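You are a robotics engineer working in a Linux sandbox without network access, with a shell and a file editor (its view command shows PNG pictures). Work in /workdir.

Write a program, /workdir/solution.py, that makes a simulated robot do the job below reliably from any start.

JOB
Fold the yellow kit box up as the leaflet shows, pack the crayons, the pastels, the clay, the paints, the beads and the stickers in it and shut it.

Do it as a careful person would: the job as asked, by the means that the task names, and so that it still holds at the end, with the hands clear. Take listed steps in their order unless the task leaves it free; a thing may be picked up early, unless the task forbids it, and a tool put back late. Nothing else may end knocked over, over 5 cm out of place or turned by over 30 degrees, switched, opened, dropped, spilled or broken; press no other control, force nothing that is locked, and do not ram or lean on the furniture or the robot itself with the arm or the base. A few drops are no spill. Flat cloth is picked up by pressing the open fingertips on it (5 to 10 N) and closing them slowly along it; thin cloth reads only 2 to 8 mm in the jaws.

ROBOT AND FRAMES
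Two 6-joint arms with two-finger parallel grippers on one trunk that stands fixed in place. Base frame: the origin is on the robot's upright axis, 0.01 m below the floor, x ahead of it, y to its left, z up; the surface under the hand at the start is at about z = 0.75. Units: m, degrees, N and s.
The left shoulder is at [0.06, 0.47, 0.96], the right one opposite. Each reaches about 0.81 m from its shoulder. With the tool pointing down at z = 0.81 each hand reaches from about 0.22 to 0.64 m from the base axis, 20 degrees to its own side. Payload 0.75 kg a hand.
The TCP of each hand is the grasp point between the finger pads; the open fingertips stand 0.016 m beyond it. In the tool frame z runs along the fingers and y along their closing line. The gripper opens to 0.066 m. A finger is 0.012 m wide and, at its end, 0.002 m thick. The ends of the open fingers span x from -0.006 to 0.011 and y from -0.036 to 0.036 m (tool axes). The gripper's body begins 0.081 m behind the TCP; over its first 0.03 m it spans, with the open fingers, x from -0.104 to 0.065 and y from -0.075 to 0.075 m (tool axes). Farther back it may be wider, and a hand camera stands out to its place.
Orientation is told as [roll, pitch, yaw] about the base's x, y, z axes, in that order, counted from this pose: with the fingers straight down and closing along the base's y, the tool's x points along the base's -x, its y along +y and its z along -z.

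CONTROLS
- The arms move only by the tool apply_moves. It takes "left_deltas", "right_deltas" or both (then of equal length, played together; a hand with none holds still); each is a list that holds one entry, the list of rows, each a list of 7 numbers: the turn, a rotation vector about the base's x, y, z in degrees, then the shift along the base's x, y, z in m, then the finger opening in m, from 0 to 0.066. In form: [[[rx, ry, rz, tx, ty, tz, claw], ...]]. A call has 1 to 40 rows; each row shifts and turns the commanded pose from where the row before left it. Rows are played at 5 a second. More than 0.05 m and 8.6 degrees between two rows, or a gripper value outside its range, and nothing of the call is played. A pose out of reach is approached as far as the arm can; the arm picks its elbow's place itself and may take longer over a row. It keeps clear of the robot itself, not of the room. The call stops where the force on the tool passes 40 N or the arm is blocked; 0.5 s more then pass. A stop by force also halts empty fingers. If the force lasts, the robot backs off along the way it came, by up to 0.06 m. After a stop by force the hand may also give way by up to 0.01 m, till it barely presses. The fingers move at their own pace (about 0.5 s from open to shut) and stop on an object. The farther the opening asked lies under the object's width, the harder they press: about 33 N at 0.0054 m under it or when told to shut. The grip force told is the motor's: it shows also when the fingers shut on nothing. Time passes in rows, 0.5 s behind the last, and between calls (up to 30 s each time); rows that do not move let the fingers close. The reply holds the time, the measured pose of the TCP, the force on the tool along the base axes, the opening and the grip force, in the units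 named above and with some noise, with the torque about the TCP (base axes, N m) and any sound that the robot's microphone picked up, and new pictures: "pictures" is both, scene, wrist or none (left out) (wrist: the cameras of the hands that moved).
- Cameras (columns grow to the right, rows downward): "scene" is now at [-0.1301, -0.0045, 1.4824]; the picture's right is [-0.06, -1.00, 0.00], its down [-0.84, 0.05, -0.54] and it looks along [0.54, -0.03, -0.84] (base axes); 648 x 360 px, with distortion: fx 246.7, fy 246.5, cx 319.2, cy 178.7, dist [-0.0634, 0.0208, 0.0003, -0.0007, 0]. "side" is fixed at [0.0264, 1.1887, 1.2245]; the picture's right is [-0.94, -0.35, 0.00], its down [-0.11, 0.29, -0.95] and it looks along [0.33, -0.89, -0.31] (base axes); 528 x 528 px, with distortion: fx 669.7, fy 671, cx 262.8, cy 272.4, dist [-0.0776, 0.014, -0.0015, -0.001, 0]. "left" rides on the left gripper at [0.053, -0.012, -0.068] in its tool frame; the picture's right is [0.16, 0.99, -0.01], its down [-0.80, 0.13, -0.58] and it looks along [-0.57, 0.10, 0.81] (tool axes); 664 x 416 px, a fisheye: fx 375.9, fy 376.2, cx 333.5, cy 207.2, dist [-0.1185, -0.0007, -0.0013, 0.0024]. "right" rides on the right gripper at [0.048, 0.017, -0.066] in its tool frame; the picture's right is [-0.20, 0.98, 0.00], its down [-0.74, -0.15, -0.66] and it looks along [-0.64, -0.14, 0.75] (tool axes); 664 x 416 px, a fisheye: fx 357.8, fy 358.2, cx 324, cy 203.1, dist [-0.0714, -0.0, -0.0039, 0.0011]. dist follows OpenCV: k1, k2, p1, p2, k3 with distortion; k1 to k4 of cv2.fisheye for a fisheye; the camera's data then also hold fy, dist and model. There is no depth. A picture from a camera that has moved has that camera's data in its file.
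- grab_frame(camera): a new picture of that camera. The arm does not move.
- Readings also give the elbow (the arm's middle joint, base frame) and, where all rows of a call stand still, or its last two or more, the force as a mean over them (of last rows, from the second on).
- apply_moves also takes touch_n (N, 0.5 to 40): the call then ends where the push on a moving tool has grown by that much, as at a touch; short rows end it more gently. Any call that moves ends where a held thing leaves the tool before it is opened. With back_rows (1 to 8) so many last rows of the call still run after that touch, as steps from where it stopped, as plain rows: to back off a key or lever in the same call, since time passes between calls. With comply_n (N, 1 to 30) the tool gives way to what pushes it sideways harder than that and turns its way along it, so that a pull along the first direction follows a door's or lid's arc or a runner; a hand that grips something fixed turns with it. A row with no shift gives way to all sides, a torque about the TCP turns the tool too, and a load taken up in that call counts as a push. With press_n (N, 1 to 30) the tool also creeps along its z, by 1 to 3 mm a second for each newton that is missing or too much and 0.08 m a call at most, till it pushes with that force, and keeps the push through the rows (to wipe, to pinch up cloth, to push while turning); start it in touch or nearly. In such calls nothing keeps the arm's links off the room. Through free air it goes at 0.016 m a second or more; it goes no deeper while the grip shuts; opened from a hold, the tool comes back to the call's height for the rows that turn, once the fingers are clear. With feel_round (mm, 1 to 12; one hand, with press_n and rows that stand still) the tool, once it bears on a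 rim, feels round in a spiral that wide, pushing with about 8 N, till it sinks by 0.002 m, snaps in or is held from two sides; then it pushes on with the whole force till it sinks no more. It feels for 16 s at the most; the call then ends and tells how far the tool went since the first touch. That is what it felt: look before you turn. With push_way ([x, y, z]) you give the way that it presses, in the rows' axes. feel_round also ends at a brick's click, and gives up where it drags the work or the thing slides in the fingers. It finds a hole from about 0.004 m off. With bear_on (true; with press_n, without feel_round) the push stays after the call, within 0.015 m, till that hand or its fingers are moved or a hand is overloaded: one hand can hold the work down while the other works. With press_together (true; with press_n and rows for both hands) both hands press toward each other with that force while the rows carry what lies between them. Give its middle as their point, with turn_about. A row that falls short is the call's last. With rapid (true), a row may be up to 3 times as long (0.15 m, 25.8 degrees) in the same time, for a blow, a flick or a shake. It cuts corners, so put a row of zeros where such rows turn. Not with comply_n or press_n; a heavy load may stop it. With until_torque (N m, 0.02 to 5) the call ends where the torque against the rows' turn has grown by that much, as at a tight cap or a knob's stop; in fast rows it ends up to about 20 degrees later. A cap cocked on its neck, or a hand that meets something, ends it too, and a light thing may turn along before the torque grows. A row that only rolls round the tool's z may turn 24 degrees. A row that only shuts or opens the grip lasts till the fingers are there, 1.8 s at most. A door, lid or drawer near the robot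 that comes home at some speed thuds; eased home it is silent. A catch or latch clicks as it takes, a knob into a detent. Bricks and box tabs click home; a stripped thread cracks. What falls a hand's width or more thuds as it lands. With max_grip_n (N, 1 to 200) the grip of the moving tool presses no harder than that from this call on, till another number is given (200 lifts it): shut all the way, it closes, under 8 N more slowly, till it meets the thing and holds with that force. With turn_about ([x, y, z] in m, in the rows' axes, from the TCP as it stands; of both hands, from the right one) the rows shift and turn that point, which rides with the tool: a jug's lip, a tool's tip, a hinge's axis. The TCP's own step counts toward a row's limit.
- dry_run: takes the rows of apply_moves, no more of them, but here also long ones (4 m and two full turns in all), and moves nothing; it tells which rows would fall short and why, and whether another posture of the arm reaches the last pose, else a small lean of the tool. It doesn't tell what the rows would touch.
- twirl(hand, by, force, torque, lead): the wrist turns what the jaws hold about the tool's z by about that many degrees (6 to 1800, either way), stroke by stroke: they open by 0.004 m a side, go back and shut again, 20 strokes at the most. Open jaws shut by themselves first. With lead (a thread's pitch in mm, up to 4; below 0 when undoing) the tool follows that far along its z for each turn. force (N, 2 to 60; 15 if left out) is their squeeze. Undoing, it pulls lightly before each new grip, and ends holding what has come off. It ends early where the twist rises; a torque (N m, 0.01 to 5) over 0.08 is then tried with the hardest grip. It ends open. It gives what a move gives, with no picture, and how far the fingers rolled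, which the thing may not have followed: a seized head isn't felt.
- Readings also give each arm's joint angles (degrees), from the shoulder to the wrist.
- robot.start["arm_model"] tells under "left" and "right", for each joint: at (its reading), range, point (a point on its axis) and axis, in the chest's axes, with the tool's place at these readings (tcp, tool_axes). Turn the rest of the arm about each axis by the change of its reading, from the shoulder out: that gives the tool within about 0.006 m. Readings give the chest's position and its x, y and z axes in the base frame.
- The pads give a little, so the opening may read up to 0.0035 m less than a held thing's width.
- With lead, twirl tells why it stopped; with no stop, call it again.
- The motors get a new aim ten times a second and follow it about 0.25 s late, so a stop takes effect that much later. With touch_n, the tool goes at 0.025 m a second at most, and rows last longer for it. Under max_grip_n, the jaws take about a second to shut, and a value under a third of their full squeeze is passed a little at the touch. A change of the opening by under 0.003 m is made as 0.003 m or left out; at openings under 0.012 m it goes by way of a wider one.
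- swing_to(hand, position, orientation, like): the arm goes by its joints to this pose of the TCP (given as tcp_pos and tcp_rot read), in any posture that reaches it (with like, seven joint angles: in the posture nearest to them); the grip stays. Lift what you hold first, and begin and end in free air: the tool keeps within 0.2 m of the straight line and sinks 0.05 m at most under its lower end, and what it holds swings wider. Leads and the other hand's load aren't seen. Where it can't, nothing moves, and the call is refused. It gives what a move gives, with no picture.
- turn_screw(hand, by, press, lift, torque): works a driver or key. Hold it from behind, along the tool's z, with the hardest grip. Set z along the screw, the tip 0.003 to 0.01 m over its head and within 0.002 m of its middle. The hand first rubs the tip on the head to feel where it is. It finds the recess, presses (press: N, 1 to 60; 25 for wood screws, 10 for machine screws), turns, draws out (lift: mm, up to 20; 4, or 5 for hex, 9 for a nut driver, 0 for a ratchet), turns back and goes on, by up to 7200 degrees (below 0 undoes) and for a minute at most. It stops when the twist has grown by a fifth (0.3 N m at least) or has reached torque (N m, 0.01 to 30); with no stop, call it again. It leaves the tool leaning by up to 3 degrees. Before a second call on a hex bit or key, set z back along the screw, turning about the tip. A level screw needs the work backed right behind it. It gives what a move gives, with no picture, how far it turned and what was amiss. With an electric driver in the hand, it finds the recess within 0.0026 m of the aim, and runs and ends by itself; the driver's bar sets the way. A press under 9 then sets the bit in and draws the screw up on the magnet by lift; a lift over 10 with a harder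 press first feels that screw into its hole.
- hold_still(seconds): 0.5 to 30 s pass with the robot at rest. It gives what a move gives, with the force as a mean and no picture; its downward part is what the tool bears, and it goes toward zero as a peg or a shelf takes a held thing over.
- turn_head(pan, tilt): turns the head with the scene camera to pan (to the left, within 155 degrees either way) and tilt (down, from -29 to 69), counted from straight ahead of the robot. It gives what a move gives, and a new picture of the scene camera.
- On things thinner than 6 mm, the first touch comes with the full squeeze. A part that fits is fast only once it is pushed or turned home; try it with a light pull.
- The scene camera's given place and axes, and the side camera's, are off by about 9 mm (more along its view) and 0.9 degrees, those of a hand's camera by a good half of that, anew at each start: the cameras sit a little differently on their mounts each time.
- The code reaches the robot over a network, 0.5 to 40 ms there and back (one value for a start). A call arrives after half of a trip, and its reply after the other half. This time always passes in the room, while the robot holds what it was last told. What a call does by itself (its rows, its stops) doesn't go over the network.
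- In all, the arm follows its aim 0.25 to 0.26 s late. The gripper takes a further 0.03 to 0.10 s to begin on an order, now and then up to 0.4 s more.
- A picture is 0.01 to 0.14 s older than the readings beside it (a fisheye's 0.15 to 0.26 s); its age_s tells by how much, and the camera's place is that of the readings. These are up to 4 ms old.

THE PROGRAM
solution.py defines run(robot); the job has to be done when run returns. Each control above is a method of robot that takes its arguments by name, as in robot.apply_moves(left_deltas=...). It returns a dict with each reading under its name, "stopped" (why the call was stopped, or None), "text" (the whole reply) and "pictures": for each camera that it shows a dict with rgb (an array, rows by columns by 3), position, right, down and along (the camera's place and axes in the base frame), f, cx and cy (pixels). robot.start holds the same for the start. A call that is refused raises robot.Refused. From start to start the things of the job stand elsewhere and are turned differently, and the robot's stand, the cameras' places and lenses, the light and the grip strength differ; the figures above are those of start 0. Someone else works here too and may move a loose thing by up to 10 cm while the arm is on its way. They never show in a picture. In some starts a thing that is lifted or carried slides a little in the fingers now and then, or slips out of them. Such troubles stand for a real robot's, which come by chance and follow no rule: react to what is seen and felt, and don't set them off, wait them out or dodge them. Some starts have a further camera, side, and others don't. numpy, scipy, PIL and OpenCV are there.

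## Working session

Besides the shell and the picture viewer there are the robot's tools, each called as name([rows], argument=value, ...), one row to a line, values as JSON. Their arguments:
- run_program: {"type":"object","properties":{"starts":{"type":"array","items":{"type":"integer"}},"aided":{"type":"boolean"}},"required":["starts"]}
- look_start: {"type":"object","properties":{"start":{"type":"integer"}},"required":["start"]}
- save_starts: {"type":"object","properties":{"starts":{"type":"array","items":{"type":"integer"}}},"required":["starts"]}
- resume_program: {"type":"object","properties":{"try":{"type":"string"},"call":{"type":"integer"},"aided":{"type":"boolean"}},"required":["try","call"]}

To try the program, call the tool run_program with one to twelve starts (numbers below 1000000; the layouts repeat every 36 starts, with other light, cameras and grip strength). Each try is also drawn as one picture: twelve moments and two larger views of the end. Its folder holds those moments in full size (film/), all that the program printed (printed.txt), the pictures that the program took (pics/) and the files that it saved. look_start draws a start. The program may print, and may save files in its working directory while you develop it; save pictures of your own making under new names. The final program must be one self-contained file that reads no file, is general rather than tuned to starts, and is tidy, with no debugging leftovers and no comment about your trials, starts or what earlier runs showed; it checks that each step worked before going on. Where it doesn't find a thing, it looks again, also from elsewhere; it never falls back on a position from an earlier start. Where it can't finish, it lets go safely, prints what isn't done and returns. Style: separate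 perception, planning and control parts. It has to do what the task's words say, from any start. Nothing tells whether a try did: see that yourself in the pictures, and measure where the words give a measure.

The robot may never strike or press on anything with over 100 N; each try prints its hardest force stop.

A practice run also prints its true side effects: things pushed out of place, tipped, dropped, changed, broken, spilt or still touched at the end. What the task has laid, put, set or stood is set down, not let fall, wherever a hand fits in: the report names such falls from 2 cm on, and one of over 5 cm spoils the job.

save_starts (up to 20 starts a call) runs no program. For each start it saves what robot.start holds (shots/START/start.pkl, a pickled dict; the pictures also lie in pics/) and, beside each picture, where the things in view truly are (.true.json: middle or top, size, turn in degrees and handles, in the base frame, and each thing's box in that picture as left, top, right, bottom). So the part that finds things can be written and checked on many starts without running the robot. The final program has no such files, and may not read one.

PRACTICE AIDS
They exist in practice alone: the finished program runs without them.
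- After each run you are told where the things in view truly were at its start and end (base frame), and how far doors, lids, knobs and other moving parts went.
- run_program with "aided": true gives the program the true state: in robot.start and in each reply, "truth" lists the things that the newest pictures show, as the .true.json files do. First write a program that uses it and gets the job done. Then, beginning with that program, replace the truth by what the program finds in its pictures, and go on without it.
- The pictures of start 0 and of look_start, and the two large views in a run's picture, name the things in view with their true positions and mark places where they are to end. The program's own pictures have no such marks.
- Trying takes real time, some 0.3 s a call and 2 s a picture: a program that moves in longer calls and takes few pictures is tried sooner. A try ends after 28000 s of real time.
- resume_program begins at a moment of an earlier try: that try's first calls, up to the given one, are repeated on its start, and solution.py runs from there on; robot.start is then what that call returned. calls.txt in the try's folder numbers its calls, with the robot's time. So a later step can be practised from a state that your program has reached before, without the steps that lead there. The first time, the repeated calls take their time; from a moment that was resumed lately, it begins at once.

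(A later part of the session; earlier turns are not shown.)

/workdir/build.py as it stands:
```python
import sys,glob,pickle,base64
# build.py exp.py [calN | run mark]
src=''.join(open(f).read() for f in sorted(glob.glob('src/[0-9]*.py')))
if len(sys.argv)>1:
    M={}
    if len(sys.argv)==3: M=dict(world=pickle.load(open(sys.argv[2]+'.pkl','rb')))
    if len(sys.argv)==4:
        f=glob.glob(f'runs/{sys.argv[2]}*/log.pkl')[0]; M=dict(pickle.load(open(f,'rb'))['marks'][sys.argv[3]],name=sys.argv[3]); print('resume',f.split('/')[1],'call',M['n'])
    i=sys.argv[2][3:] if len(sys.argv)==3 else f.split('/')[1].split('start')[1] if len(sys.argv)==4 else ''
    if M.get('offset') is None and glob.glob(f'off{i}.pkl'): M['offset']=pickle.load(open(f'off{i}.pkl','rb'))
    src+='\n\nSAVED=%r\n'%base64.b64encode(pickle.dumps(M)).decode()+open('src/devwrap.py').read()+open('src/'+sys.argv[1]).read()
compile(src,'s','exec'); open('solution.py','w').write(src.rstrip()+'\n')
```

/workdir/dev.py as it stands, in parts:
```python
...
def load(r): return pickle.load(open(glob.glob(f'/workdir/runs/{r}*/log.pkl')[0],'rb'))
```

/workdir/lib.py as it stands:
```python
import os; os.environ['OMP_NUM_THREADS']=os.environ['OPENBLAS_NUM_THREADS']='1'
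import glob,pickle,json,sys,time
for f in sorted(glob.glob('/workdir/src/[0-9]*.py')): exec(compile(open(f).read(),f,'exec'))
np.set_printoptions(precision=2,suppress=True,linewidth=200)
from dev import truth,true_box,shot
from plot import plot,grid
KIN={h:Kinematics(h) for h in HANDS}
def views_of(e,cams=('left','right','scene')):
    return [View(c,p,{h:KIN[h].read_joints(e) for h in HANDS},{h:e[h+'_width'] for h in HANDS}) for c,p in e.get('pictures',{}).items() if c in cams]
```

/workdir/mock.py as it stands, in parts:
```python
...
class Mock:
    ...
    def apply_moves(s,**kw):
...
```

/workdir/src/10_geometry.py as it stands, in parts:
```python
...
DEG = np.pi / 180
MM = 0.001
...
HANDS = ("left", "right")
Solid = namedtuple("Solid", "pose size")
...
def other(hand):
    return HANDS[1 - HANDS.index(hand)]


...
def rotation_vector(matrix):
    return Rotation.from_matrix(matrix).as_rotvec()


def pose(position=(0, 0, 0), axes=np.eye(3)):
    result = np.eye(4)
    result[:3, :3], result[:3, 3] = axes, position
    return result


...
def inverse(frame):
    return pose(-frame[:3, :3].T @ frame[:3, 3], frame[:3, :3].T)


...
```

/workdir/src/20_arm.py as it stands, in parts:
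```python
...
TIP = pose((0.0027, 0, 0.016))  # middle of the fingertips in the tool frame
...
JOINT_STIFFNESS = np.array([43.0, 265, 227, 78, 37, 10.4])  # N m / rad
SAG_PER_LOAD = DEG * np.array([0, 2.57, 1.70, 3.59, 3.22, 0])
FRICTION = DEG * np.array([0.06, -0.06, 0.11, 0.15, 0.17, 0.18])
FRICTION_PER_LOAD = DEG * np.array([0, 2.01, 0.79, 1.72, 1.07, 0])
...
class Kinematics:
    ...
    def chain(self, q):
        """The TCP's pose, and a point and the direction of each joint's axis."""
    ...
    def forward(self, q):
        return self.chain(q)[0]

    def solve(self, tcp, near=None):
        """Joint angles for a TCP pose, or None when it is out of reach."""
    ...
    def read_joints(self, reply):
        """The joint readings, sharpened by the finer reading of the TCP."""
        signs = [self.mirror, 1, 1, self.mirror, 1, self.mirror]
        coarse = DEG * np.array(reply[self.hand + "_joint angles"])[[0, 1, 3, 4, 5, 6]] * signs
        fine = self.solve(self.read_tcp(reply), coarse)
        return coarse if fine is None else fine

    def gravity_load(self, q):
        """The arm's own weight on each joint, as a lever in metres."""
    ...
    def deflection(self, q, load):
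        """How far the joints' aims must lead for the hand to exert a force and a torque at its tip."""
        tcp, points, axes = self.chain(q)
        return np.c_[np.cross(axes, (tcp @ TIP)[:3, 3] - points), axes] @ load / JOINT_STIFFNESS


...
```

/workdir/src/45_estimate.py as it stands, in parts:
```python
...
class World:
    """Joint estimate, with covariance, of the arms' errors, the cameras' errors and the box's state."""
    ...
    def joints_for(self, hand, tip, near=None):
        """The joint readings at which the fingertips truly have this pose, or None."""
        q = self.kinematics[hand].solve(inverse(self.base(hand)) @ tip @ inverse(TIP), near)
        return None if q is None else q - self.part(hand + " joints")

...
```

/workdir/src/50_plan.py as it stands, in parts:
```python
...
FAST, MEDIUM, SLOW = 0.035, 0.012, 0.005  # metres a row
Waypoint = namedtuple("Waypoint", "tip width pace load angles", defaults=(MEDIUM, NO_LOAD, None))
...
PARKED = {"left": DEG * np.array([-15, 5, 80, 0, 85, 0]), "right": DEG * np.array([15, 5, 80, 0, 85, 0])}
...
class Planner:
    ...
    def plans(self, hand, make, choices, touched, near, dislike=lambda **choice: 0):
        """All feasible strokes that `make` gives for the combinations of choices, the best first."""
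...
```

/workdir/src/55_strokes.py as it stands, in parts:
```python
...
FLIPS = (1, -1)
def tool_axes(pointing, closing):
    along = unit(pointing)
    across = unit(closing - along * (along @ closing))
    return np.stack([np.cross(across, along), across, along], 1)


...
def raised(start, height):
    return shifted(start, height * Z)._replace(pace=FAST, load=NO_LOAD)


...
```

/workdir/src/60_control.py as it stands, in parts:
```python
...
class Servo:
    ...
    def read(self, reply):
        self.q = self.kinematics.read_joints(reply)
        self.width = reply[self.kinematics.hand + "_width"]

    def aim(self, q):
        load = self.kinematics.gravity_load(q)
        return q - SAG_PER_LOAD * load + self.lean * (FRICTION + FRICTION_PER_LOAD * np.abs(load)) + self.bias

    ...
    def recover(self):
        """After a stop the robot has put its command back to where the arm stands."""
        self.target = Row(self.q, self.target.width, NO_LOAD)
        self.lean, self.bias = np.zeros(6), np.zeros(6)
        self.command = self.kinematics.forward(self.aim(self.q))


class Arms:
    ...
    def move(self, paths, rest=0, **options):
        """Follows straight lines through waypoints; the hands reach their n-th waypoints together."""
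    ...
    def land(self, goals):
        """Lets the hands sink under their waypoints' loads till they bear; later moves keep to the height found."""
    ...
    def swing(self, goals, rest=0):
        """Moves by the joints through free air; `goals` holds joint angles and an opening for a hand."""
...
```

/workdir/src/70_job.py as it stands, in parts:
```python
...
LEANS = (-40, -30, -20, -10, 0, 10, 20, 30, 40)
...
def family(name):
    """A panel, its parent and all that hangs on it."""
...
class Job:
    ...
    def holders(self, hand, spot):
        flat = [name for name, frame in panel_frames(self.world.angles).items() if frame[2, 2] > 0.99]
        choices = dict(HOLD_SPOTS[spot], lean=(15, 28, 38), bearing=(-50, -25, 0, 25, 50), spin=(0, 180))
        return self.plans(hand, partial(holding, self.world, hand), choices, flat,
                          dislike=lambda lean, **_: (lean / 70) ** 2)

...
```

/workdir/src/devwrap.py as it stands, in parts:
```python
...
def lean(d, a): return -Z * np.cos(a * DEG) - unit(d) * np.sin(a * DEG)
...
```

```bash
cd /workdir && cat > src/e11.py <<'EOF'
def experiment(a, w):
    s = a.servos['left']; k = s.kinematics; out = []
    def raw(qc, n=3):
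        q0 = k.solve(s.command, s.q); rows = []
        for q in list(np.linspace(q0, qc, n + 1)[1:]) + [qc] * 2:
            c = k.forward(q); rows.append(np.r_[rotation_vector(c[:3, :3] @ s.command[:3, :3].T) / DEG, c[:3, 3] - s.command[:3, 3], 0].tolist()); s.command = c
        r = R.apply_moves(left_deltas=[rows]); s.read(r); return r
    for r in (0.33, 0.46):
        d = np.array([np.cos(.2), np.sin(.2), 0]); p = k.shoulder + r * d; p[2] = w.table + .003
        tip = pose(p, tool_axes(-Z * np.cos(.65) + d * np.sin(.65), np.cross(Z, d)))
        g = Waypoint(tip, 0, SLOW, np.r_[0, 0, -4, 0, 0, 0])
        a.swing({'left': (w.joints_for('left', raised(g, .08).tip), 0)}); a.move({'left': [raised(g, .008)]}); a.land({'left': g})
        q0 = s.q.copy(); down = k.deflection(q0, np.r_[0, 0, -1, 0, 0, 0]); s.lean[:] = 0; s.bias[:] = 0; base = s.aim(q0); sign = 1
        for F in (-2, 0, 3, 6, 9, 12, 15, 18, 21, 18, 15, 12, 9, 6, 3, 0, -3, -6, -9, -12):
            raw(base + F * down + [sign * 5 * DEG, 0, 0, 0, 0, 0], 2); sign = -sign
            qc = base + F * down + [sign * 5 * DEG, 0, 0, 0, 0, 0]; rep = raw(qc, 6)
            out.append((r, F, qc, s.q.copy(), a.tip('left')[2, 3] - w.table, rep['left_wrist_force']))
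        s.recover(); s.command = k.forward(qc); a.move({'left': [raised(g, .08)]})
    pickle.dump(out, open('force.pkl', 'wb'))
EOF
python3 build.py e11.py 028_start9 cal && python3 mock.py 9
```

```text
resume 028_start9 call 33
ERROR e 1561, in experiment
    a.swing({'left': (w.joints_for('left', raised(g, .08).tip), 0)}); a.move({'left': [raised(g, .008)]}); a.land({'left': g})
                                                                      ~~~~~~^^^^^^^^^^^^^^^^^^^^^^^^^^^^^
  File "solution.py", line 1224, in move
    raise Failure(f"the {hand} hand cannot reach its way")
Failure: the left hand cannot reach its way

 time 6 calls 1 pics 0
```

```bash
cd /workdir && sed -i 's/np.cross(Z, d)))/np.cross(Z, d)))/; s/np.cos(.65) + d \* np.sin(.65)/np.cos(LN) + d * np.sin(LN)/; s/for r in (0.33, 0.46):/for r, LN in ((0.38, .35), (0.48, .5)):/' src/e11.py && python3 - <<'EOF'
from lib import *
k=KIN['left']
for r,LN in ((.33,.65),(.38,.35),(.48,.5)):
    d = np.array([np.cos(.2), np.sin(.2), 0]); p = k.shoulder + r * d; p[2] = .748
    print(k.solve(pose(p, tool_axes(-Z * np.cos(LN) + d * np.sin(LN), np.cross(Z, d)))@inverse(TIP))/DEG)
EOF
python3 build.py e11.py 028_start9 cal && python3 mock.py 9
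```

```text
[  11.4592   20.9608  151.6307  180.       29.8338 -180.    ]
[ 11.4592  21.9033 129.9738  -0.       8.0694   0.    ]
[ 11.4592  31.4836 113.6505  -0.       6.218    0.    ]
resume 028_start9 call 33
ok time 148 calls 88 pics 0
```

```bash
cd /workdir && sed -i 's/((0.38, .35), (0.48, .5))/((0.33, -.6), (0.45, -.45))/' src/e11.py && python3 build.py e11.py 028_start9 cal && python3 mock.py 9
```

```text
resume 028_start9 call 33
ok time 149 calls 88 pics 0
```

resume_program(try="028_start9", call=33)

```text
start 9: the program ran to its end; ended at 229 s after 91 calls; force stops 0; side effects: none; picture: runs/029_start9/film.png
truly, at the start (base frame, m): yellow kit box middle [0.421, 0.06, 0.745], turned -173.0 degrees; crayons middle [0.346, -0.393, 0.752], turned -129.0 degrees; yellow kit box inside top [0.421, 0.058, 0.746], turned -173.0 degrees; pastels middle [0.629, -0.228, 0.753], turned -126.0 degrees; clay middle [0.633, -0.349, 0.754], turned -35.0 degrees; paints middle [0.657, 0.436, 0.753], turned -178.0 degrees; beads middle [0.622, 0.316, 0.754], turned -177.0 degrees; stickers middle [0.562, 0.41, 0.751], turned 159.0 degrees; yellow kit box right front ear middle [0.286, 0.161, 0.745], turned to -0.0 degrees (shut 90.0, open 0.0); yellow kit box front wall middle [0.407, 0.176, 0.745], turned to -0.0 degrees (shut 90.0, open 0.0); yellow kit box wall top middle [0.403, 0.204, 0.745], turned to -0.0 degrees (shut 90.0, open 0.0); yellow kit box right side middle [0.3, 0.045, 0.745], turned to 0.0 degrees (shut 90.0, open 0.0); yellow kit box inner wall middle [0.4, 0.232, 0.745], turned to 0.0 degrees (shut 90.0, open 0.0); yellow kit box left front ear middle [0.527, 0.191, 0.745], turned to -0.0 degrees (shut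 90.0, open 0.0); yellow kit box right back ear middle [0.315, -0.071, 0.745], turned to 0.0 degrees (shut 90.0, open 0.0); yellow kit box left side middle [0.542, 0.075, 0.745], turned to 0.0 degrees (shut 90.0, open 0.0)
truly, at the end (base frame, m): yellow kit box middle [0.421, 0.06, 0.745], turned -173.0 degrees; crayons middle [0.346, -0.393, 0.752], turned -129.0 degrees; yellow kit box inside top [0.421, 0.058, 0.746], turned -173.0 degrees; pastels middle [0.629, -0.228, 0.753], turned -126.0 degrees; clay middle [0.633, -0.349, 0.754], turned -35.0 degrees; paints middle [0.657, 0.436, 0.753], turned -178.0 degrees; beads middle [0.622, 0.316, 0.754], turned -177.0 degrees; stickers middle [0.562, 0.41, 0.751], turned 159.0 degrees; yellow kit box right side middle [0.3, 0.045, 0.745], turned to 0.0 degrees (shut 90.0, open 0.0); yellow kit box right front ear middle [0.286, 0.161, 0.745], turned to -0.0 degrees (shut 90.0, open 0.0); yellow kit box front wall middle [0.407, 0.176, 0.745], turned to -0.0 degrees (shut 90.0, open 0.0); yellow kit box wall top middle [0.403, 0.204, 0.745], turned to -0.0 degrees (shut 90.0, open 0.0); yellow kit box inner wall middle [0.4, 0.232, 0.745], turned to 0.0 degrees (shut 90.0, open 0.0); yellow kit box right back ear middle [0.315, -0.071, 0.745], turned to 0.0 degrees (shut 90.0, open 0.0); yellow kit box back wall middle [0.436, -0.056, 0.745], turned to -0.0 degrees (shut 90.0, open 0.0); yellow kit box left side middle [0.542, 0.075, 0.745], turned to 0.0 degrees (shut 90.0, open 0.0)
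truly, parts that move: yellow kit box right front ear turns from 90 (shut) to 0 (open) degrees: -0 at the start, -0 to -0 on the way, -0 at the end; yellow kit box front wall turns from 90 (shut) to 0 (open) degrees: -0 at the start, -0 to -0 on the way, -0 at the end; yellow kit box wall top turns from 90 (shut) to 0 (open) degrees: -0 at the start, -0 to -0 on the way, -0 at the end; yellow kit box right side turns from 90 (shut) to 0 (open) degrees: 0 at the start, 0 to 0 on the way, 0 at the end; yellow kit box inner wall turns from 90 (shut) to 0 (open) degrees: 0 at the start, 0 to 0 on the way, 0 at the end; yellow kit box left front ear turns from 90 (shut) to 0 (open) degrees: -0 at the start, -0 to -0 on the way, -0 at the end; yellow kit box right back ear turns from 90 (shut) to 0 (open) degrees: 0 at the start, 0 to 0 on the way, 0 at the end; yellow kit box left side turns from 90 (shut) to 0 (open) degrees: 0 at the start, 0 to 0 on the way, 0 at the end
```

```bash
cd /workdir && cat runs/029_start9/say.txt; cat > f2.py <<'EOF'
from lib import *
k=KIN['left']; out=pickle.load(open('runs/029_start9/force.pkl','rb'))
for r,F,qc,q,z,Fr in out:
    tcp,pts,ax=k.chain(q); tip=(tcp@TIP)[:3,3]; rad=np.array([np.cos(q[0]),np.sin(q[0]),0]); B=np.stack([rad,np.cross(Z,rad),-Z],1)
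    Jt=np.cross(ax,tip-pts)@B
    G=-JOINT_STIFFNESS*SAG_PER_LOAD*k.gravity_load(q); tm=JOINT_STIFFNESS*(qc-q); t=tm-G
    band=JOINT_STIFFNESS*(FRICTION+FRICTION_PER_LOAD*abs(k.gravity_load(q)))
    if F==-2: print('q',q/DEG,'G',G,'band',band,'Jz',Jt[:,2],'Jr',Jt[:,0])
    print(F,'z %.1f'%(z/MM),'r %.1f'%(np.linalg.norm((tip-k.shoulder)[:2])/MM),'tang %.1f %.1f'%(t[0]/Jt[0,1],t[3]/Jt[3,1]),'N by sh,el,wr',t[[1,2,4]]/Jt[[1,2,4],2],'t',t[[1,2,4]],'q',q[[0,1,2,4]]/DEG)
EOF
python3 f2.py
```

```text
q [ 7.6166 42.6703 93.8813 -2.9448 75.8038 -0.7848] G [-0.     -4.0427 -1.1222 -0.0129  0.0827  0.    ] band [0.045  2.8843 0.9573 0.2104 0.1373 0.0327] Jz [ 0.      0.3359  0.0888  0.0074 -0.1178  0.0001] Jr [ 0.0108 -0.2182 -0.3984 -0.0079 -0.1807 -0.0001]
-2 z 3.2 r 336.1 tang -0.2 -1.0 N by sh,el,wr [ 0.1004 -9.5721 -2.0607] t [ 0.0337 -0.85    0.2427] q [ 7.6166 42.6703 93.8813 75.8038]
0 z 3.0 r 337.1 tang 1.4 0.2 N by sh,el,wr [-0.1377  4.9282  0.5037] t [-0.0464  0.4401 -0.0593] q [16.8985 42.8356 93.6014 75.9068]
3 z 2.8 r 337.1 tang -4.5 -7.1 N by sh,el,wr [ 5.9644 -5.4984  1.0464] t [ 2.0098 -0.4951 -0.1219] q [ 9.5668 42.6078 93.9049 75.4582]
6 z 2.7 r 339.7 tang 5.8 9.0 N by sh,el,wr [8.3422 7.9035 3.2724] t [ 2.8306  0.7291 -0.378 ] q [14.9245 42.6522 93.6654 75.3089]
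9 z 2.8 r 338.2 tang -9.6 -13.4 N by sh,el,wr [12.1573  4.6854  6.2188] t [ 4.1113  0.4278 -0.719 ] q [11.8702 42.5917 93.8078 75.2897]
12 z 2.5 r 339.9 tang 7.3 8.1 N by sh,el,wr [14.3808 12.9859  8.8466] t [ 4.8824  1.2008 -1.0193] q [14.2523 42.6452 93.681  75.2082]
15 z 2.3 r 338.7 tang -9.5 -13.8 N by sh,el,wr [20.0654  0.7265  9.7495] t [ 6.7956  0.067  -1.1148] q [11.8221 42.4472 94.0338 74.8101]
18 z 2.0 r 340.4 tang 7.0 9.3 N by sh,el,wr [21.2939 13.0732 13.1076] t [ 7.2406  1.2187 -1.498 ] q [14.3727 42.5717 93.8114 74.8566]
21 z 2.0 r 339.1 tang -9.6 -13.1 N by sh,el,wr [27.6383 -0.7899 14.0578] t [ 9.3714 -0.0735 -1.5939] q [11.8816 42.3264 94.2042 74.4591]
18 z 2.0 r 340.5 tang 7.3 8.0 N by sh,el,wr [23.0463  6.7453 11.9369] t [ 7.8393  0.6324 -1.3565] q [14.2322 42.4417 93.9596 74.6382]
15 z 2.5 r 339.1 tang -9.4 -14.0 N by sh,el,wr [19.7268  5.3849 10.228 ] t [ 6.6887  0.4985 -1.1695] q [11.7906 42.4713 93.9254 74.8949]
12 z 2.5 r 340.8 tang 7.2 8.7 N by sh,el,wr [15.6706 11.4057  7.5211] t [ 5.335   1.0689 -0.8592] q [14.2659 42.5482 93.7154 74.9615]
9 z 2.7 r 339.1 tang -9.5 -12.4 N by sh,el,wr [14.2296 -1.1934  4.1078] t [ 4.8244 -0.1106 -0.4697] q [11.8441 42.4378 93.9446 74.9052]
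6 z 2.6 r 340.6 tang 7.8 10.4 N by sh,el,wr [8.7078 9.196  2.4748] t [ 2.9618  0.8567 -0.2843] q [14.0046 42.6249 93.634  75.1646]
3 z 2.7 r 338.7 tang -2.8 -5.6 N by sh,el,wr [ 6.7873 -2.3029 -0.5115] t [ 2.2981 -0.2116  0.0589] q [ 8.7952 42.5476 93.835  75.1797]
0 z 3.6 r 338.6 tang -0.3 -0.9 N by sh,el,wr [ 2.9703  2.8109 -1.2054] t [1.0052 0.2571 0.1401] q [17.6602 42.6097 93.6496 75.5999]
-3 z 5.0 r 335.6 tang -0.6 -0.3 N by sh,el,wr [  1.5532 -10.4734  -0.9841] t [ 0.521  -0.9308  0.1165] q [ 7.7937 42.492  93.8801 76.1808]
-6 z 6.1 r 334.8 tang 0.1 -1.3 N by sh,el,wr [-3.0964 -3.4747 -0.6462] t [-1.0361 -0.3047  0.0775] q [17.4873 42.6109 93.6544 76.7863]
-9 z 7.6 r 332.7 tang -0.4 0.1 N by sh,el,wr [ -4.1524 -14.959   -1.0494] t [-1.3807 -1.2871  0.1275] q [ 7.7318 42.4642 93.8339 77.254 ]
-12 z 9.0 r 332.2 tang 0.3 -1.4 N by sh,el,wr [-8.8024 -4.2408 -0.3391] t [-2.9225 -0.3612  0.0417] q [17.3915 42.5805 93.5331 77.9321]
q [ 7.2866 55.6281 62.3257 -3.1801 85.8873 -1.0659] G [-0.     -5.2611 -1.5878 -0.0185  0.061   0.    ] band [0.045  3.8372 1.1737 0.2131 0.13   0.0327] Jz [ 0.      0.4567  0.1755  0.0106 -0.0897  0.0001] Jr [ 0.012  -0.2163 -0.3365 -0.0056 -0.1962 -0.0001]
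-2 z 4.1 r 456.9 tang 0.1 -0.1 N by sh,el,wr [-0.963   1.9711  0.6409] t [-0.4398  0.3459 -0.0575] q [ 7.2866 55.6281 62.3257 85.8873]
0 z 2.8 r 457.8 tang 1.2 3.1 N by sh,el,wr [-0.5469  5.4324  0.4845] t [-0.2503  0.9563 -0.0431] q [16.6281 55.7856 62.2602 85.5891]
3 z 2.9 r 457.5 tang 0.0 -0.9 N by sh,el,wr [ 4.9886 -0.0525  1.2654] t [ 2.2814 -0.0092 -0.1118] q [ 7.3206 55.5327 62.6363 85.2811]
6 z 2.4 r 459.3 tang 4.7 6.8 N by sh,el,wr [7.7071 3.8581 1.3973] t [ 3.5374  0.6863 -0.1215] q [14.4736 55.559  62.5944 84.8826]
9 z 2.5 r 458.2 tang -8.6 -12.0 N by sh,el,wr [9.5969 9.9556 6.4642] t [ 4.3972  1.7608 -0.5671] q [12.5847 55.669  62.4552 85.1566]
12 z 2.0 r 459.6 tang 5.2 6.7 N by sh,el,wr [13.438   9.6296  6.5964] t [ 6.1723  1.7158 -0.571 ] q [14.1632 55.5819 62.5999 84.7488]
15 z 2.1 r 458.6 tang -8.5 -11.8 N by sh,el,wr [18.0435  5.658   8.1977] t [ 8.2737  1.0056 -0.7079] q [12.5461 55.4218 62.911  84.5458]
18 z 1.8 r 459.9 tang 5.2 6.4 N by sh,el,wr [19.1788 16.0805 12.3329] t [ 8.8146  2.869  -1.0646] q [14.1535 55.6033 62.5742 84.6831]
21 z 1.9 r 458.8 tang -8.5 -12.2 N by sh,el,wr [24.1546 10.5686 13.5204] t [11.0812  1.8811 -1.163 ] q [12.498  55.4071 62.9554 84.4207]
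18 z 1.8 r 460.2 tang 5.2 6.1 N by sh,el,wr [17.5591 22.9098 14.0677] t [ 8.0767  4.0883 -1.2188] q [14.1215 55.7643 62.2668 84.9215]
15 z 2.1 r 458.8 tang -8.6 -11.7 N by sh,el,wr [17.5672  7.8005  8.5787] t [ 8.0591  1.3873 -0.7408] q [12.5599 55.4688 62.8149 84.5968]
12 z 2.1 r 459.9 tang 5.2 6.8 N by sh,el,wr [14.5575  6.6256  5.0659] t [ 6.6917  1.1845 -0.4353] q [14.1724 55.4695 62.7343 84.5393]
9 z 2.5 r 458.7 tang -8.4 -11.6 N by sh,el,wr [10.4624  7.7241  4.933 ] t [ 4.7988  1.3713 -0.4294] q [12.4521 55.5823 62.5539 84.9441]
6 z 2.5 r 459.8 tang 4.9 5.6 N by sh,el,wr [ 5.7343 12.9348  3.6798] t [ 2.6352  2.303  -0.3211] q [14.318  55.7562 62.187  85.1913]
3 z 2.6 r 458.6 tang -3.1 -4.5 N by sh,el,wr [ 5.4232 -0.9432 -1.6259] t [ 2.4868 -0.1675  0.1414] q [ 9.233  55.4893 62.6771 84.8906]
0 z 3.1 r 457.2 tang -0.1 0.4 N by sh,el,wr [ 1.6435 -2.7513 -1.2284] t [ 0.7512 -0.4841  0.1089] q [17.3759 55.5672 62.6233 85.3541]
-3 z 6.5 r 457.4 tang 0.0 0.1 N by sh,el,wr [0.4703 2.1726 1.0595] t [ 0.2151  0.3836 -0.0947] q [ 7.3217 55.3886 62.2734 86.0837]
-6 z 5.8 r 456.4 tang 0.2 -1.0 N by sh,el,wr [-4.2159  0.0552 -0.6841] t [-1.9237  0.0097  0.0618] q [17.2044 55.554  62.234  86.2554]
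-9 z 7.0 r 454.6 tang 0.4 -0.7 N by sh,el,wr [-6.163  -5.2348 -0.0341] t [-2.8005 -0.9085  0.0031] q [ 7.08   55.4453 62.3322 86.7594]
-12 z 7.8 r 455.7 tang -0.2 -0.3 N by sh,el,wr [-10.1856   0.184   -1.7461] t [-4.6404  0.0321  0.1602] q [17.4235 55.5495 61.9634 86.9318]
```

```bash
cd /workdir && python3 - <<'EOF'
from lib import *
np.set_printoptions(precision=2)
L=pickle.load(open('runs/029_start9/log.pkl','rb'))['log']
for e in L[-30:-1]:
    print(e['n'],e['left_joint angles'],KIN['left'].read_joints(e)/DEG,e['left_tcp_pos'],e['left_tcp_rot'],e['left_wrist_force'])
EOF
```

```text
95 [-14.2, 55.6, 0.0, 62.6, 4.1, 84.8, 0.8] [14.16 55.58 62.6  -4.14 84.75 -0.85] [0.5173, 0.5706, 0.7553] [-3.6, 23.0, 15.5] [9.5, -5.6, 14.6]
96 [-14.2, 55.6, 0.0, 62.6, 4.1, 84.8, 0.8] [14.16 55.59 62.6  -4.14 84.74 -0.85] [0.5173, 0.5706, 0.7552] [-3.6, 23.0, 15.5] [-0.8, -8.3, 17.6]
97 [-12.5, 55.4, 0.0, 62.9, 1.2, 84.6, 1.3] [12.55 55.42 62.91 -1.21 84.55 -1.32] [0.517, 0.5674, 0.7549] [-0.6, 22.9, 14.1] [-13.1, 11.5, 19.5]
98 [-12.5, 55.4, 0.0, 62.9, 1.2, 84.6, 1.3] [12.55 55.42 62.91 -1.21 84.55 -1.32] [0.517, 0.5674, 0.7549] [-0.6, 22.9, 14.1] [-13.1, 11.2, 21.7]
99 [-14.2, 55.6, 0.0, 62.6, 4.1, 84.7, 0.4] [14.15 55.6  62.57 -4.05 84.68 -0.41] [0.5175, 0.5709, 0.7551] [-3.7, 22.9, 15.0] [-8.1, -9.8, 23.6]
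100 [-14.2, 55.6, 0.0, 62.6, 4.1, 84.7, 0.4] [14.15 55.64 62.53 -4.05 84.7  -0.41] [0.5176, 0.5709, 0.755] [-3.7, 22.9, 15.0] [-4.0, -9.0, 25.4]
101 [-12.5, 55.4, 0.0, 62.9, 1.1, 84.5, 1.1] [12.5  55.41 62.96 -1.11 84.42 -1.09] [0.5172, 0.5674, 0.7547] [-0.6, 22.8, 13.8] [-12.1, 10.6, 26.9]
102 [-12.5, 55.4, 0.0, 62.9, 1.0, 84.5, 1.1] [12.46 55.35 63.05 -1.03 84.39 -1.14] [0.517, 0.5673, 0.7548] [-0.5, 22.8, 13.8] [-14.6, 9.3, 25.1]
103 [-14.1, 55.8, 0.0, 62.3, 4.0, 84.9, 0.5] [14.12 55.76 62.27 -4.   84.92 -0.55] [0.5179, 0.5709, 0.7551] [-3.6, 23.0, 15.1] [-0.9, -7.7, 23.5]
104 [-14.1, 55.7, 0.0, 62.3, 4.0, 85.0, 0.5] [14.12 55.75 62.27 -4.   84.93 -0.55] [0.5179, 0.5709, 0.7552] [-3.6, 23.0, 15.1] [0.8, -7.1, 20.6]
105 [-12.5, 55.5, 0.0, 62.8, 1.2, 84.7, 1.1] [12.56 55.47 62.81 -1.23 84.6  -1.12] [0.5172, 0.5675, 0.7549] [-0.7, 22.9, 13.9] [1.6, 13.4, 18.9]
106 [-12.5, 55.4, 0.0, 62.8, 1.2, 84.7, 1.1] [12.55 55.43 62.87 -1.23 84.58 -1.13] [0.5171, 0.5674, 0.755] [-0.7, 22.9, 13.9] [-5.3, 12.2, 16.6]
107 [-14.2, 55.5, 0.0, 62.7, 4.2, 84.6, 0.6] [14.17 55.47 62.73 -4.16 84.54 -0.65] [0.5176, 0.5707, 0.7555] [-3.7, 22.8, 15.3] [-4.1, -8.7, 14.8]
108 [-14.2, 55.5, 0.0, 62.7, 4.2, 84.7, 0.7] [14.19 55.45 62.75 -4.19 84.54 -0.72] [0.5176, 0.5707, 0.7556] [-3.7, 22.8, 15.4] [-2.7, -9.3, 12.3]
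109 [-12.5, 55.6, 0.0, 62.5, 1.3, 85.0, 1.0] [12.45 55.58 62.55 -1.29 84.94 -1.03] [0.5174, 0.5664, 0.7553] [-0.8, 23.1, 13.7] [-6.8, 11.4, 12.3]
110 [-10.8, 55.5, 0.0, 62.6, 1.7, 84.9, 1.0] [10.77 55.49 62.68 -1.73 84.8  -1.07] [0.5204, 0.5515, 0.7555] [-1.2, 23.0, 12.1] [5.5, 10.3, 7.2]
111 [-14.3, 55.7, 0.0, 62.2, 4.1, 85.2, 0.8] [14.32 55.76 62.19 -4.02 85.19 -0.84] [0.5172, 0.5723, 0.7558] [-3.5, 23.2, 15.6] [-0.4, -7.2, 8.0]
112 [-17.0, 55.7, 0.0, 62.2, 3.1, 85.2, 0.9] [17.05 55.72 62.27 -3.14 85.15 -0.98] [0.5106, 0.5968, 0.7556] [-2.6, 23.2, 18.4] [-4.4, -1.8, 2.2]
113 [-9.2, 55.6, 0.0, 62.6, 2.4, 85.0, 1.0] [ 9.23 55.49 62.68 -2.45 84.89 -1.04] [0.5226, 0.5366, 0.7557] [-1.9, 23.1, 10.6] [-1.5, 5.1, 3.9]
114 [-7.1, 55.6, 0.0, 62.5, 3.0, 85.1, 1.0] [ 7.12 55.52 62.65 -2.99 84.97 -1.1 ] [0.5248, 0.5176, 0.7557] [-2.4, 23.2, 8.6] [4.8, 0.8, -0.7]
115 [-17.4, 55.6, 0.0, 62.5, 3.2, 85.5, 0.9] [17.38 55.57 62.62 -3.24 85.35 -0.95] [0.508, 0.5984, 0.756] [-2.7, 23.6, 18.7] [2.2, 0.1, -0.3]
116 [-17.4, 55.6, 0.0, 62.5, 3.2, 85.8, 0.9] [17.37 55.59 62.54 -3.25 85.81 -0.98] [0.507, 0.598, 0.7567] [-2.7, 24.0, 18.7] [-3.3, -0.1, -1.2]
117 [-7.3, 55.4, 0.0, 62.2, 3.2, 86.2, 0.9] [ 7.32 55.39 62.27 -3.22 86.08 -0.95] [0.5238, 0.5183, 0.7596] [-2.7, 23.8, 8.6] [-12.0, -1.3, 1.3]
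118 [-7.3, 55.4, 0.0, 62.0, 3.2, 86.6, 0.9] [ 7.34 55.34 62.1  -3.22 86.41 -0.95] [0.5239, 0.5185, 0.761] [-2.7, 23.9, 8.6] [-3.7, -1.0, 0.6]
119 [-17.2, 55.6, 0.0, 62.1, 3.1, 86.3, 1.0] [17.2  55.55 62.23 -3.08 86.26 -1.07] [0.5076, 0.5974, 0.7586] [-2.5, 24.1, 18.6] [9.7, 3.2, -4.3]
120 [-17.2, 55.6, 0.0, 62.2, 3.1, 86.8, 1.0] [17.21 55.57 62.22 -3.08 86.75 -1.09] [0.5061, 0.597, 0.7592] [-2.5, 24.6, 18.6] [1.6, 1.1, -4.9]
121 [-7.1, 55.4, 0.0, 62.4, 3.2, 86.7, 1.2] [ 7.08 55.45 62.33 -3.14 86.76 -1.21] [0.5213, 0.5163, 0.7599] [-2.5, 24.6, 8.6] [-1.2, -0.7, -3.1]
122 [-7.1, 55.4, 0.0, 62.3, 3.2, 87.1, 1.1] [ 7.1  55.38 62.3  -3.23 87.06 -1.19] [0.5208, 0.5161, 0.761] [-2.6, 24.8, 8.6] [-4.8, -0.2, -4.2]
123 [-17.4, 55.6, 0.0, 61.9, 3.2, 87.0, 0.9] [17.42 55.55 61.96 -3.23 86.93 -0.99] [0.5067, 0.5984, 0.7605] [-2.7, 24.5, 18.7] [9.2, 2.4, -4.3]
```

```bash
cd /workdir
cat ed.py; cat t3.py; cat > t4.py <<'EOF'
from lib import *
def load(run,mark):
    M=pickle.load(open(glob.glob(f'runs/{run}*/log.pkl')[0],'rb'))['marks'][mark]; w=World(KIN); w.state,w.covariance,w.mounts=M['world']; w.things={k:Solid(*v) for k,v in M['things'].items()}
    class S: pass
    a=S(); a.world=w; a.robot=None; a.servos={}
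    for h in HANDS: a.servos[h]=S(); a.servos[h].q=PARKED[h]
    return w,Job(a)
if __name__=='__main__':
    w,j=load('028_start2','s1'); name='right side'
    for hand in HANDS:
        ch=dict(along=(-.07,-.04,-.01,.01,.04,.07),lean=LEANS,flip=FLIPS,first_tilt=(11,),last_tilt=(-20,0,20))
        W=j.plans(hand,partial(flap_folding,w,name,148*DEG,7),ch,family(name))
        print(hand,len(W),[(round(p.cost,2),*p.choice.values()) for p in W[:40]])
        H=j.holders(other(hand),'floor'); print(len(H),[(round(p.cost,2),*p.choice.values()) for p in H[:5]])
EOF
python3 t4.py
```

```text
import glob
def sub(f,a,b):
    f=glob.glob(f'/workdir/src/{f}*')[0]; s=open(f).read(); assert s.count(a)>=1,(f,a); open(f,'w').write(s.replace(a,b,1))
def between(f,a,b,new):
    f=glob.glob(f'/workdir/src/{f}*')[0]; s=open(f).read(); i=s.index(a); j=s.index(b,i+1) if b else len(s); open(f,'w').write(s[:i]+new+s[j:])
from lib import *
np.set_printoptions(precision=1)
for f in sorted(glob.glob(f'runs/{sys.argv[1]}*/log.pkl')):
    L=pickle.load(open(f,'rb'))['log']; w=World(KIN)
    for i,e in enumerate(L):
        if 'max_grip_n' not in e['kw']: continue
        h='left' if 'left_deltas' in e['kw'] else 'right'; w.state=e['state']; B=inverse(w.box); out=[]
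        T0=B@w.tip(h,KIN[h].read_joints(e)); o=Y if T0[1,3]>.31 else X*np.sign(T0[0,3]); s=np.sign(T0[:3,1]@o)
        for g in L[i-2:i+2]:
            if 'time_s' not in g: continue
            T=B@w.tip(h,KIN[h].read_joints(g)); wd=g[h+'_width']; a=T[:3,3]+s*T[:3,1]*wd/2; b=T[:3,3]-s*T[:3,1]*wd/2
            v=Servo.__new__(Servo); v.kinematics=KIN[h]; v.q=KIN[h].read_joints(g); v.target=Row(*g['servo'][h]['target']); P=B[:3,:3]@v.push(); F=-B[:3,:3]@g[h+'_wrist_force']
            out.append('o%.1f,%.1f i%.1f,%.1f g%.0f F%.0f,%.0f'%(a@o/MM,a[2]/MM,b@o/MM,b[2]/MM,g[h+'_gripper_force'],F@o,F[2]))
        print(f[14:16],'%+d%s'%(o[0],h[0]),' | '.join(out))
left 92 [(np.float64(0.99), 0.07, 10, -1, 11, 20), (np.float64(1.17), 0.04, 20, -1, 11, 20), (np.float64(1.19), 0.07, 0, -1, 11, 20), (np.float64(1.21), 0.07, 20, -1, 11, 20), (np.float64(1.24), 0.07, 0, -1, 11, 0), (np.float64(1.31), 0.01, 30, -1, 11, 20), (np.float64(1.36), 0.07, -10, -1, 11, 0), (np.float64(1.36), 0.07, -10, -1, 11, 20), (np.float64(1.39), 0.07, 10, -1, 11, 0), (np.float64(1.44), 0.04, 10, -1, 11, 20), (np.float64(1.44), -0.01, 40, -1, 11, 20), (np.float64(1.51), -0.01, 30, -1, 11, 20), (np.float64(1.53), 0.04, 10, -1, 11, 0), (np.float64(1.56), -0.04, 40, -1, 11, 20), (np.float64(1.57), 0.04, 30, -1, 11, 20), (np.float64(1.58), 0.07, -10, -1, 11, -20), (np.float64(1.59), 0.07, -20, -1, 11, -20), (np.float64(1.59), 0.07, -20, -1, 11, 0), (np.float64(1.59), 0.07, -20, -1, 11, 20), (np.float64(1.59), 0.01, 20, -1, 11, 20), (np.float64(1.74), 0.01, 20, -1, 11, 0), (np.float64(1.75), 0.04, 20, -1, 11, 0), (np.float64(1.77), 0.04, 0, -1, 11, 0), (np.float64(1.77), 0.04, 0, -1, 11, 20), (np.float64(1.81), -0.01, 30, -1, 11, 0), (np.float64(1.92), -0.04, 40, -1, 11, 0), (np.float64(1.92), 0.01, 40, -1, 11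, 20), (np.float64(1.97), 0.04, -10, -1, 11, 0), (np.float64(1.97), 0.04, -10, -1, 11, 20), (np.float64(2.0), -0.01, 20, -1, 11, 20), (np.float64(2.02), -0.07, 40, -1, 11, 20), (np.float64(2.03), 0.04, -10, -1, 11, -20), (np.float64(2.04), 0.04, 0, -1, 11, -20), (np.float64(2.04), -0.04, 30, -1, 11, 20), (np.float64(2.05), 0.01, 30, -1, 11, 0), (np.float64(2.06), -0.01, 20, -1, 11, 0), (np.float64(2.07), 0.01, 10, -1, 11, 20), (np.float64(2.07), 0.01, 10, -1, 11, 0), (np.float64(2.11), 0.07, -20, 1, 11, -20), (np.float64(2.11), 0.07, -20, 1, 11, 0)]
98 [(np.float64(0.29), 0.04, 0.06, 28, 0, 0), (np.float64(0.33), 0.04, 0.06, 28, 25, 0), (np.float64(0.34), 0.04, 0.06, 28, -25, 0), (np.float64(0.36), 0.04, 0.06, 15, 0, 0), (np.float64(0.37), 0.04, 0.06, 28, 25, 180)]
right 77 [(np.float64(0.64), 0.07, 40, -1, 11, 0), (np.float64(0.73), 0.07, 20, 1, 11, 20), (np.float64(0.74), 0.07, 20, -1, 11, 20), (np.float64(0.75), 0.07, 40, 1, 11, 0), (np.float64(0.78), 0.07, 40, -1, 11, 20), (np.float64(0.82), 0.07, 20, -1, 11, 0), (np.float64(0.85), 0.07, 40, 1, 11, 20), (np.float64(0.85), 0.07, 20, 1, 11, 0), (np.float64(0.94), 0.04, 40, -1, 11, 0), (np.float64(0.98), 0.07, 30, 1, 11, 0), (np.float64(0.98), 0.07, 30, 1, 11, 20), (np.float64(1.01), 0.07, 30, -1, 11, 0), (np.float64(1.01), 0.07, 30, -1, 11, 20), (np.float64(1.02), 0.04, 40, -1, 11, 20), (np.float64(1.05), 0.07, 10, 1, 11, 20), (np.float64(1.05), 0.04, 40, -1, 11, -20), (np.float64(1.12), 0.04, 30, 1, 11, 0), (np.float64(1.12), 0.04, 30, 1, 11, 20), (np.float64(1.13), 0.04, 30, -1, 11, 0), (np.float64(1.13), 0.04, 30, -1, 11, 20), (np.float64(1.18), 0.04, 20, -1, 11, 20), (np.float64(1.19), 0.04, 20, 1, 11, 20), (np.float64(1.27), 0.07, 30, 1, 11, -20), (np.float64(1.28), 0.07, 10, -1, 11, 20), (np.float64(1.31), 0.01,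 40, -1, 11, 0), (np.float64(1.31), 0.01, 40, -1, 11, 20), (np.float64(1.37), 0.01, 40, 1, 11, 20), (np.float64(1.38), 0.01, 30, -1, 11, 20), (np.float64(1.4), 0.04, 40, 1, 11, 20), (np.float64(1.4), 0.01, 30, 1, 11, 20), (np.float64(1.42), 0.04, 40, 1, 11, 0), (np.float64(1.46), 0.01, 40, 1, 11, 0), (np.float64(1.46), 0.07, 10, -1, 11, 0), (np.float64(1.48), 0.07, 40, 1, 11, -20), (np.float64(1.51), 0.04, 20, -1, 11, 0), (np.float64(1.52), 0.07, 0, 1, 11, 20), (np.float64(1.58), 0.01, 30, -1, 11, 0), (np.float64(1.58), 0.07, 30, -1, 11, -20), (np.float64(1.58), -0.01, 40, -1, 11, 0), (np.float64(1.58), -0.01, 40, -1, 11, 20)]
214 [(np.float64(0.1), 0.0, 0.06, 15, 0, 0), (np.float64(0.11), 0.0, 0.02, 15, 0, 0), (np.float64(0.11), 0.04, 0.06, 15, 0, 0), (np.float64(0.11), 0.04, 0.02, 15, 0, 0), (np.float64(0.12), 0.0, 0.06, 15, -25, 0)]
```

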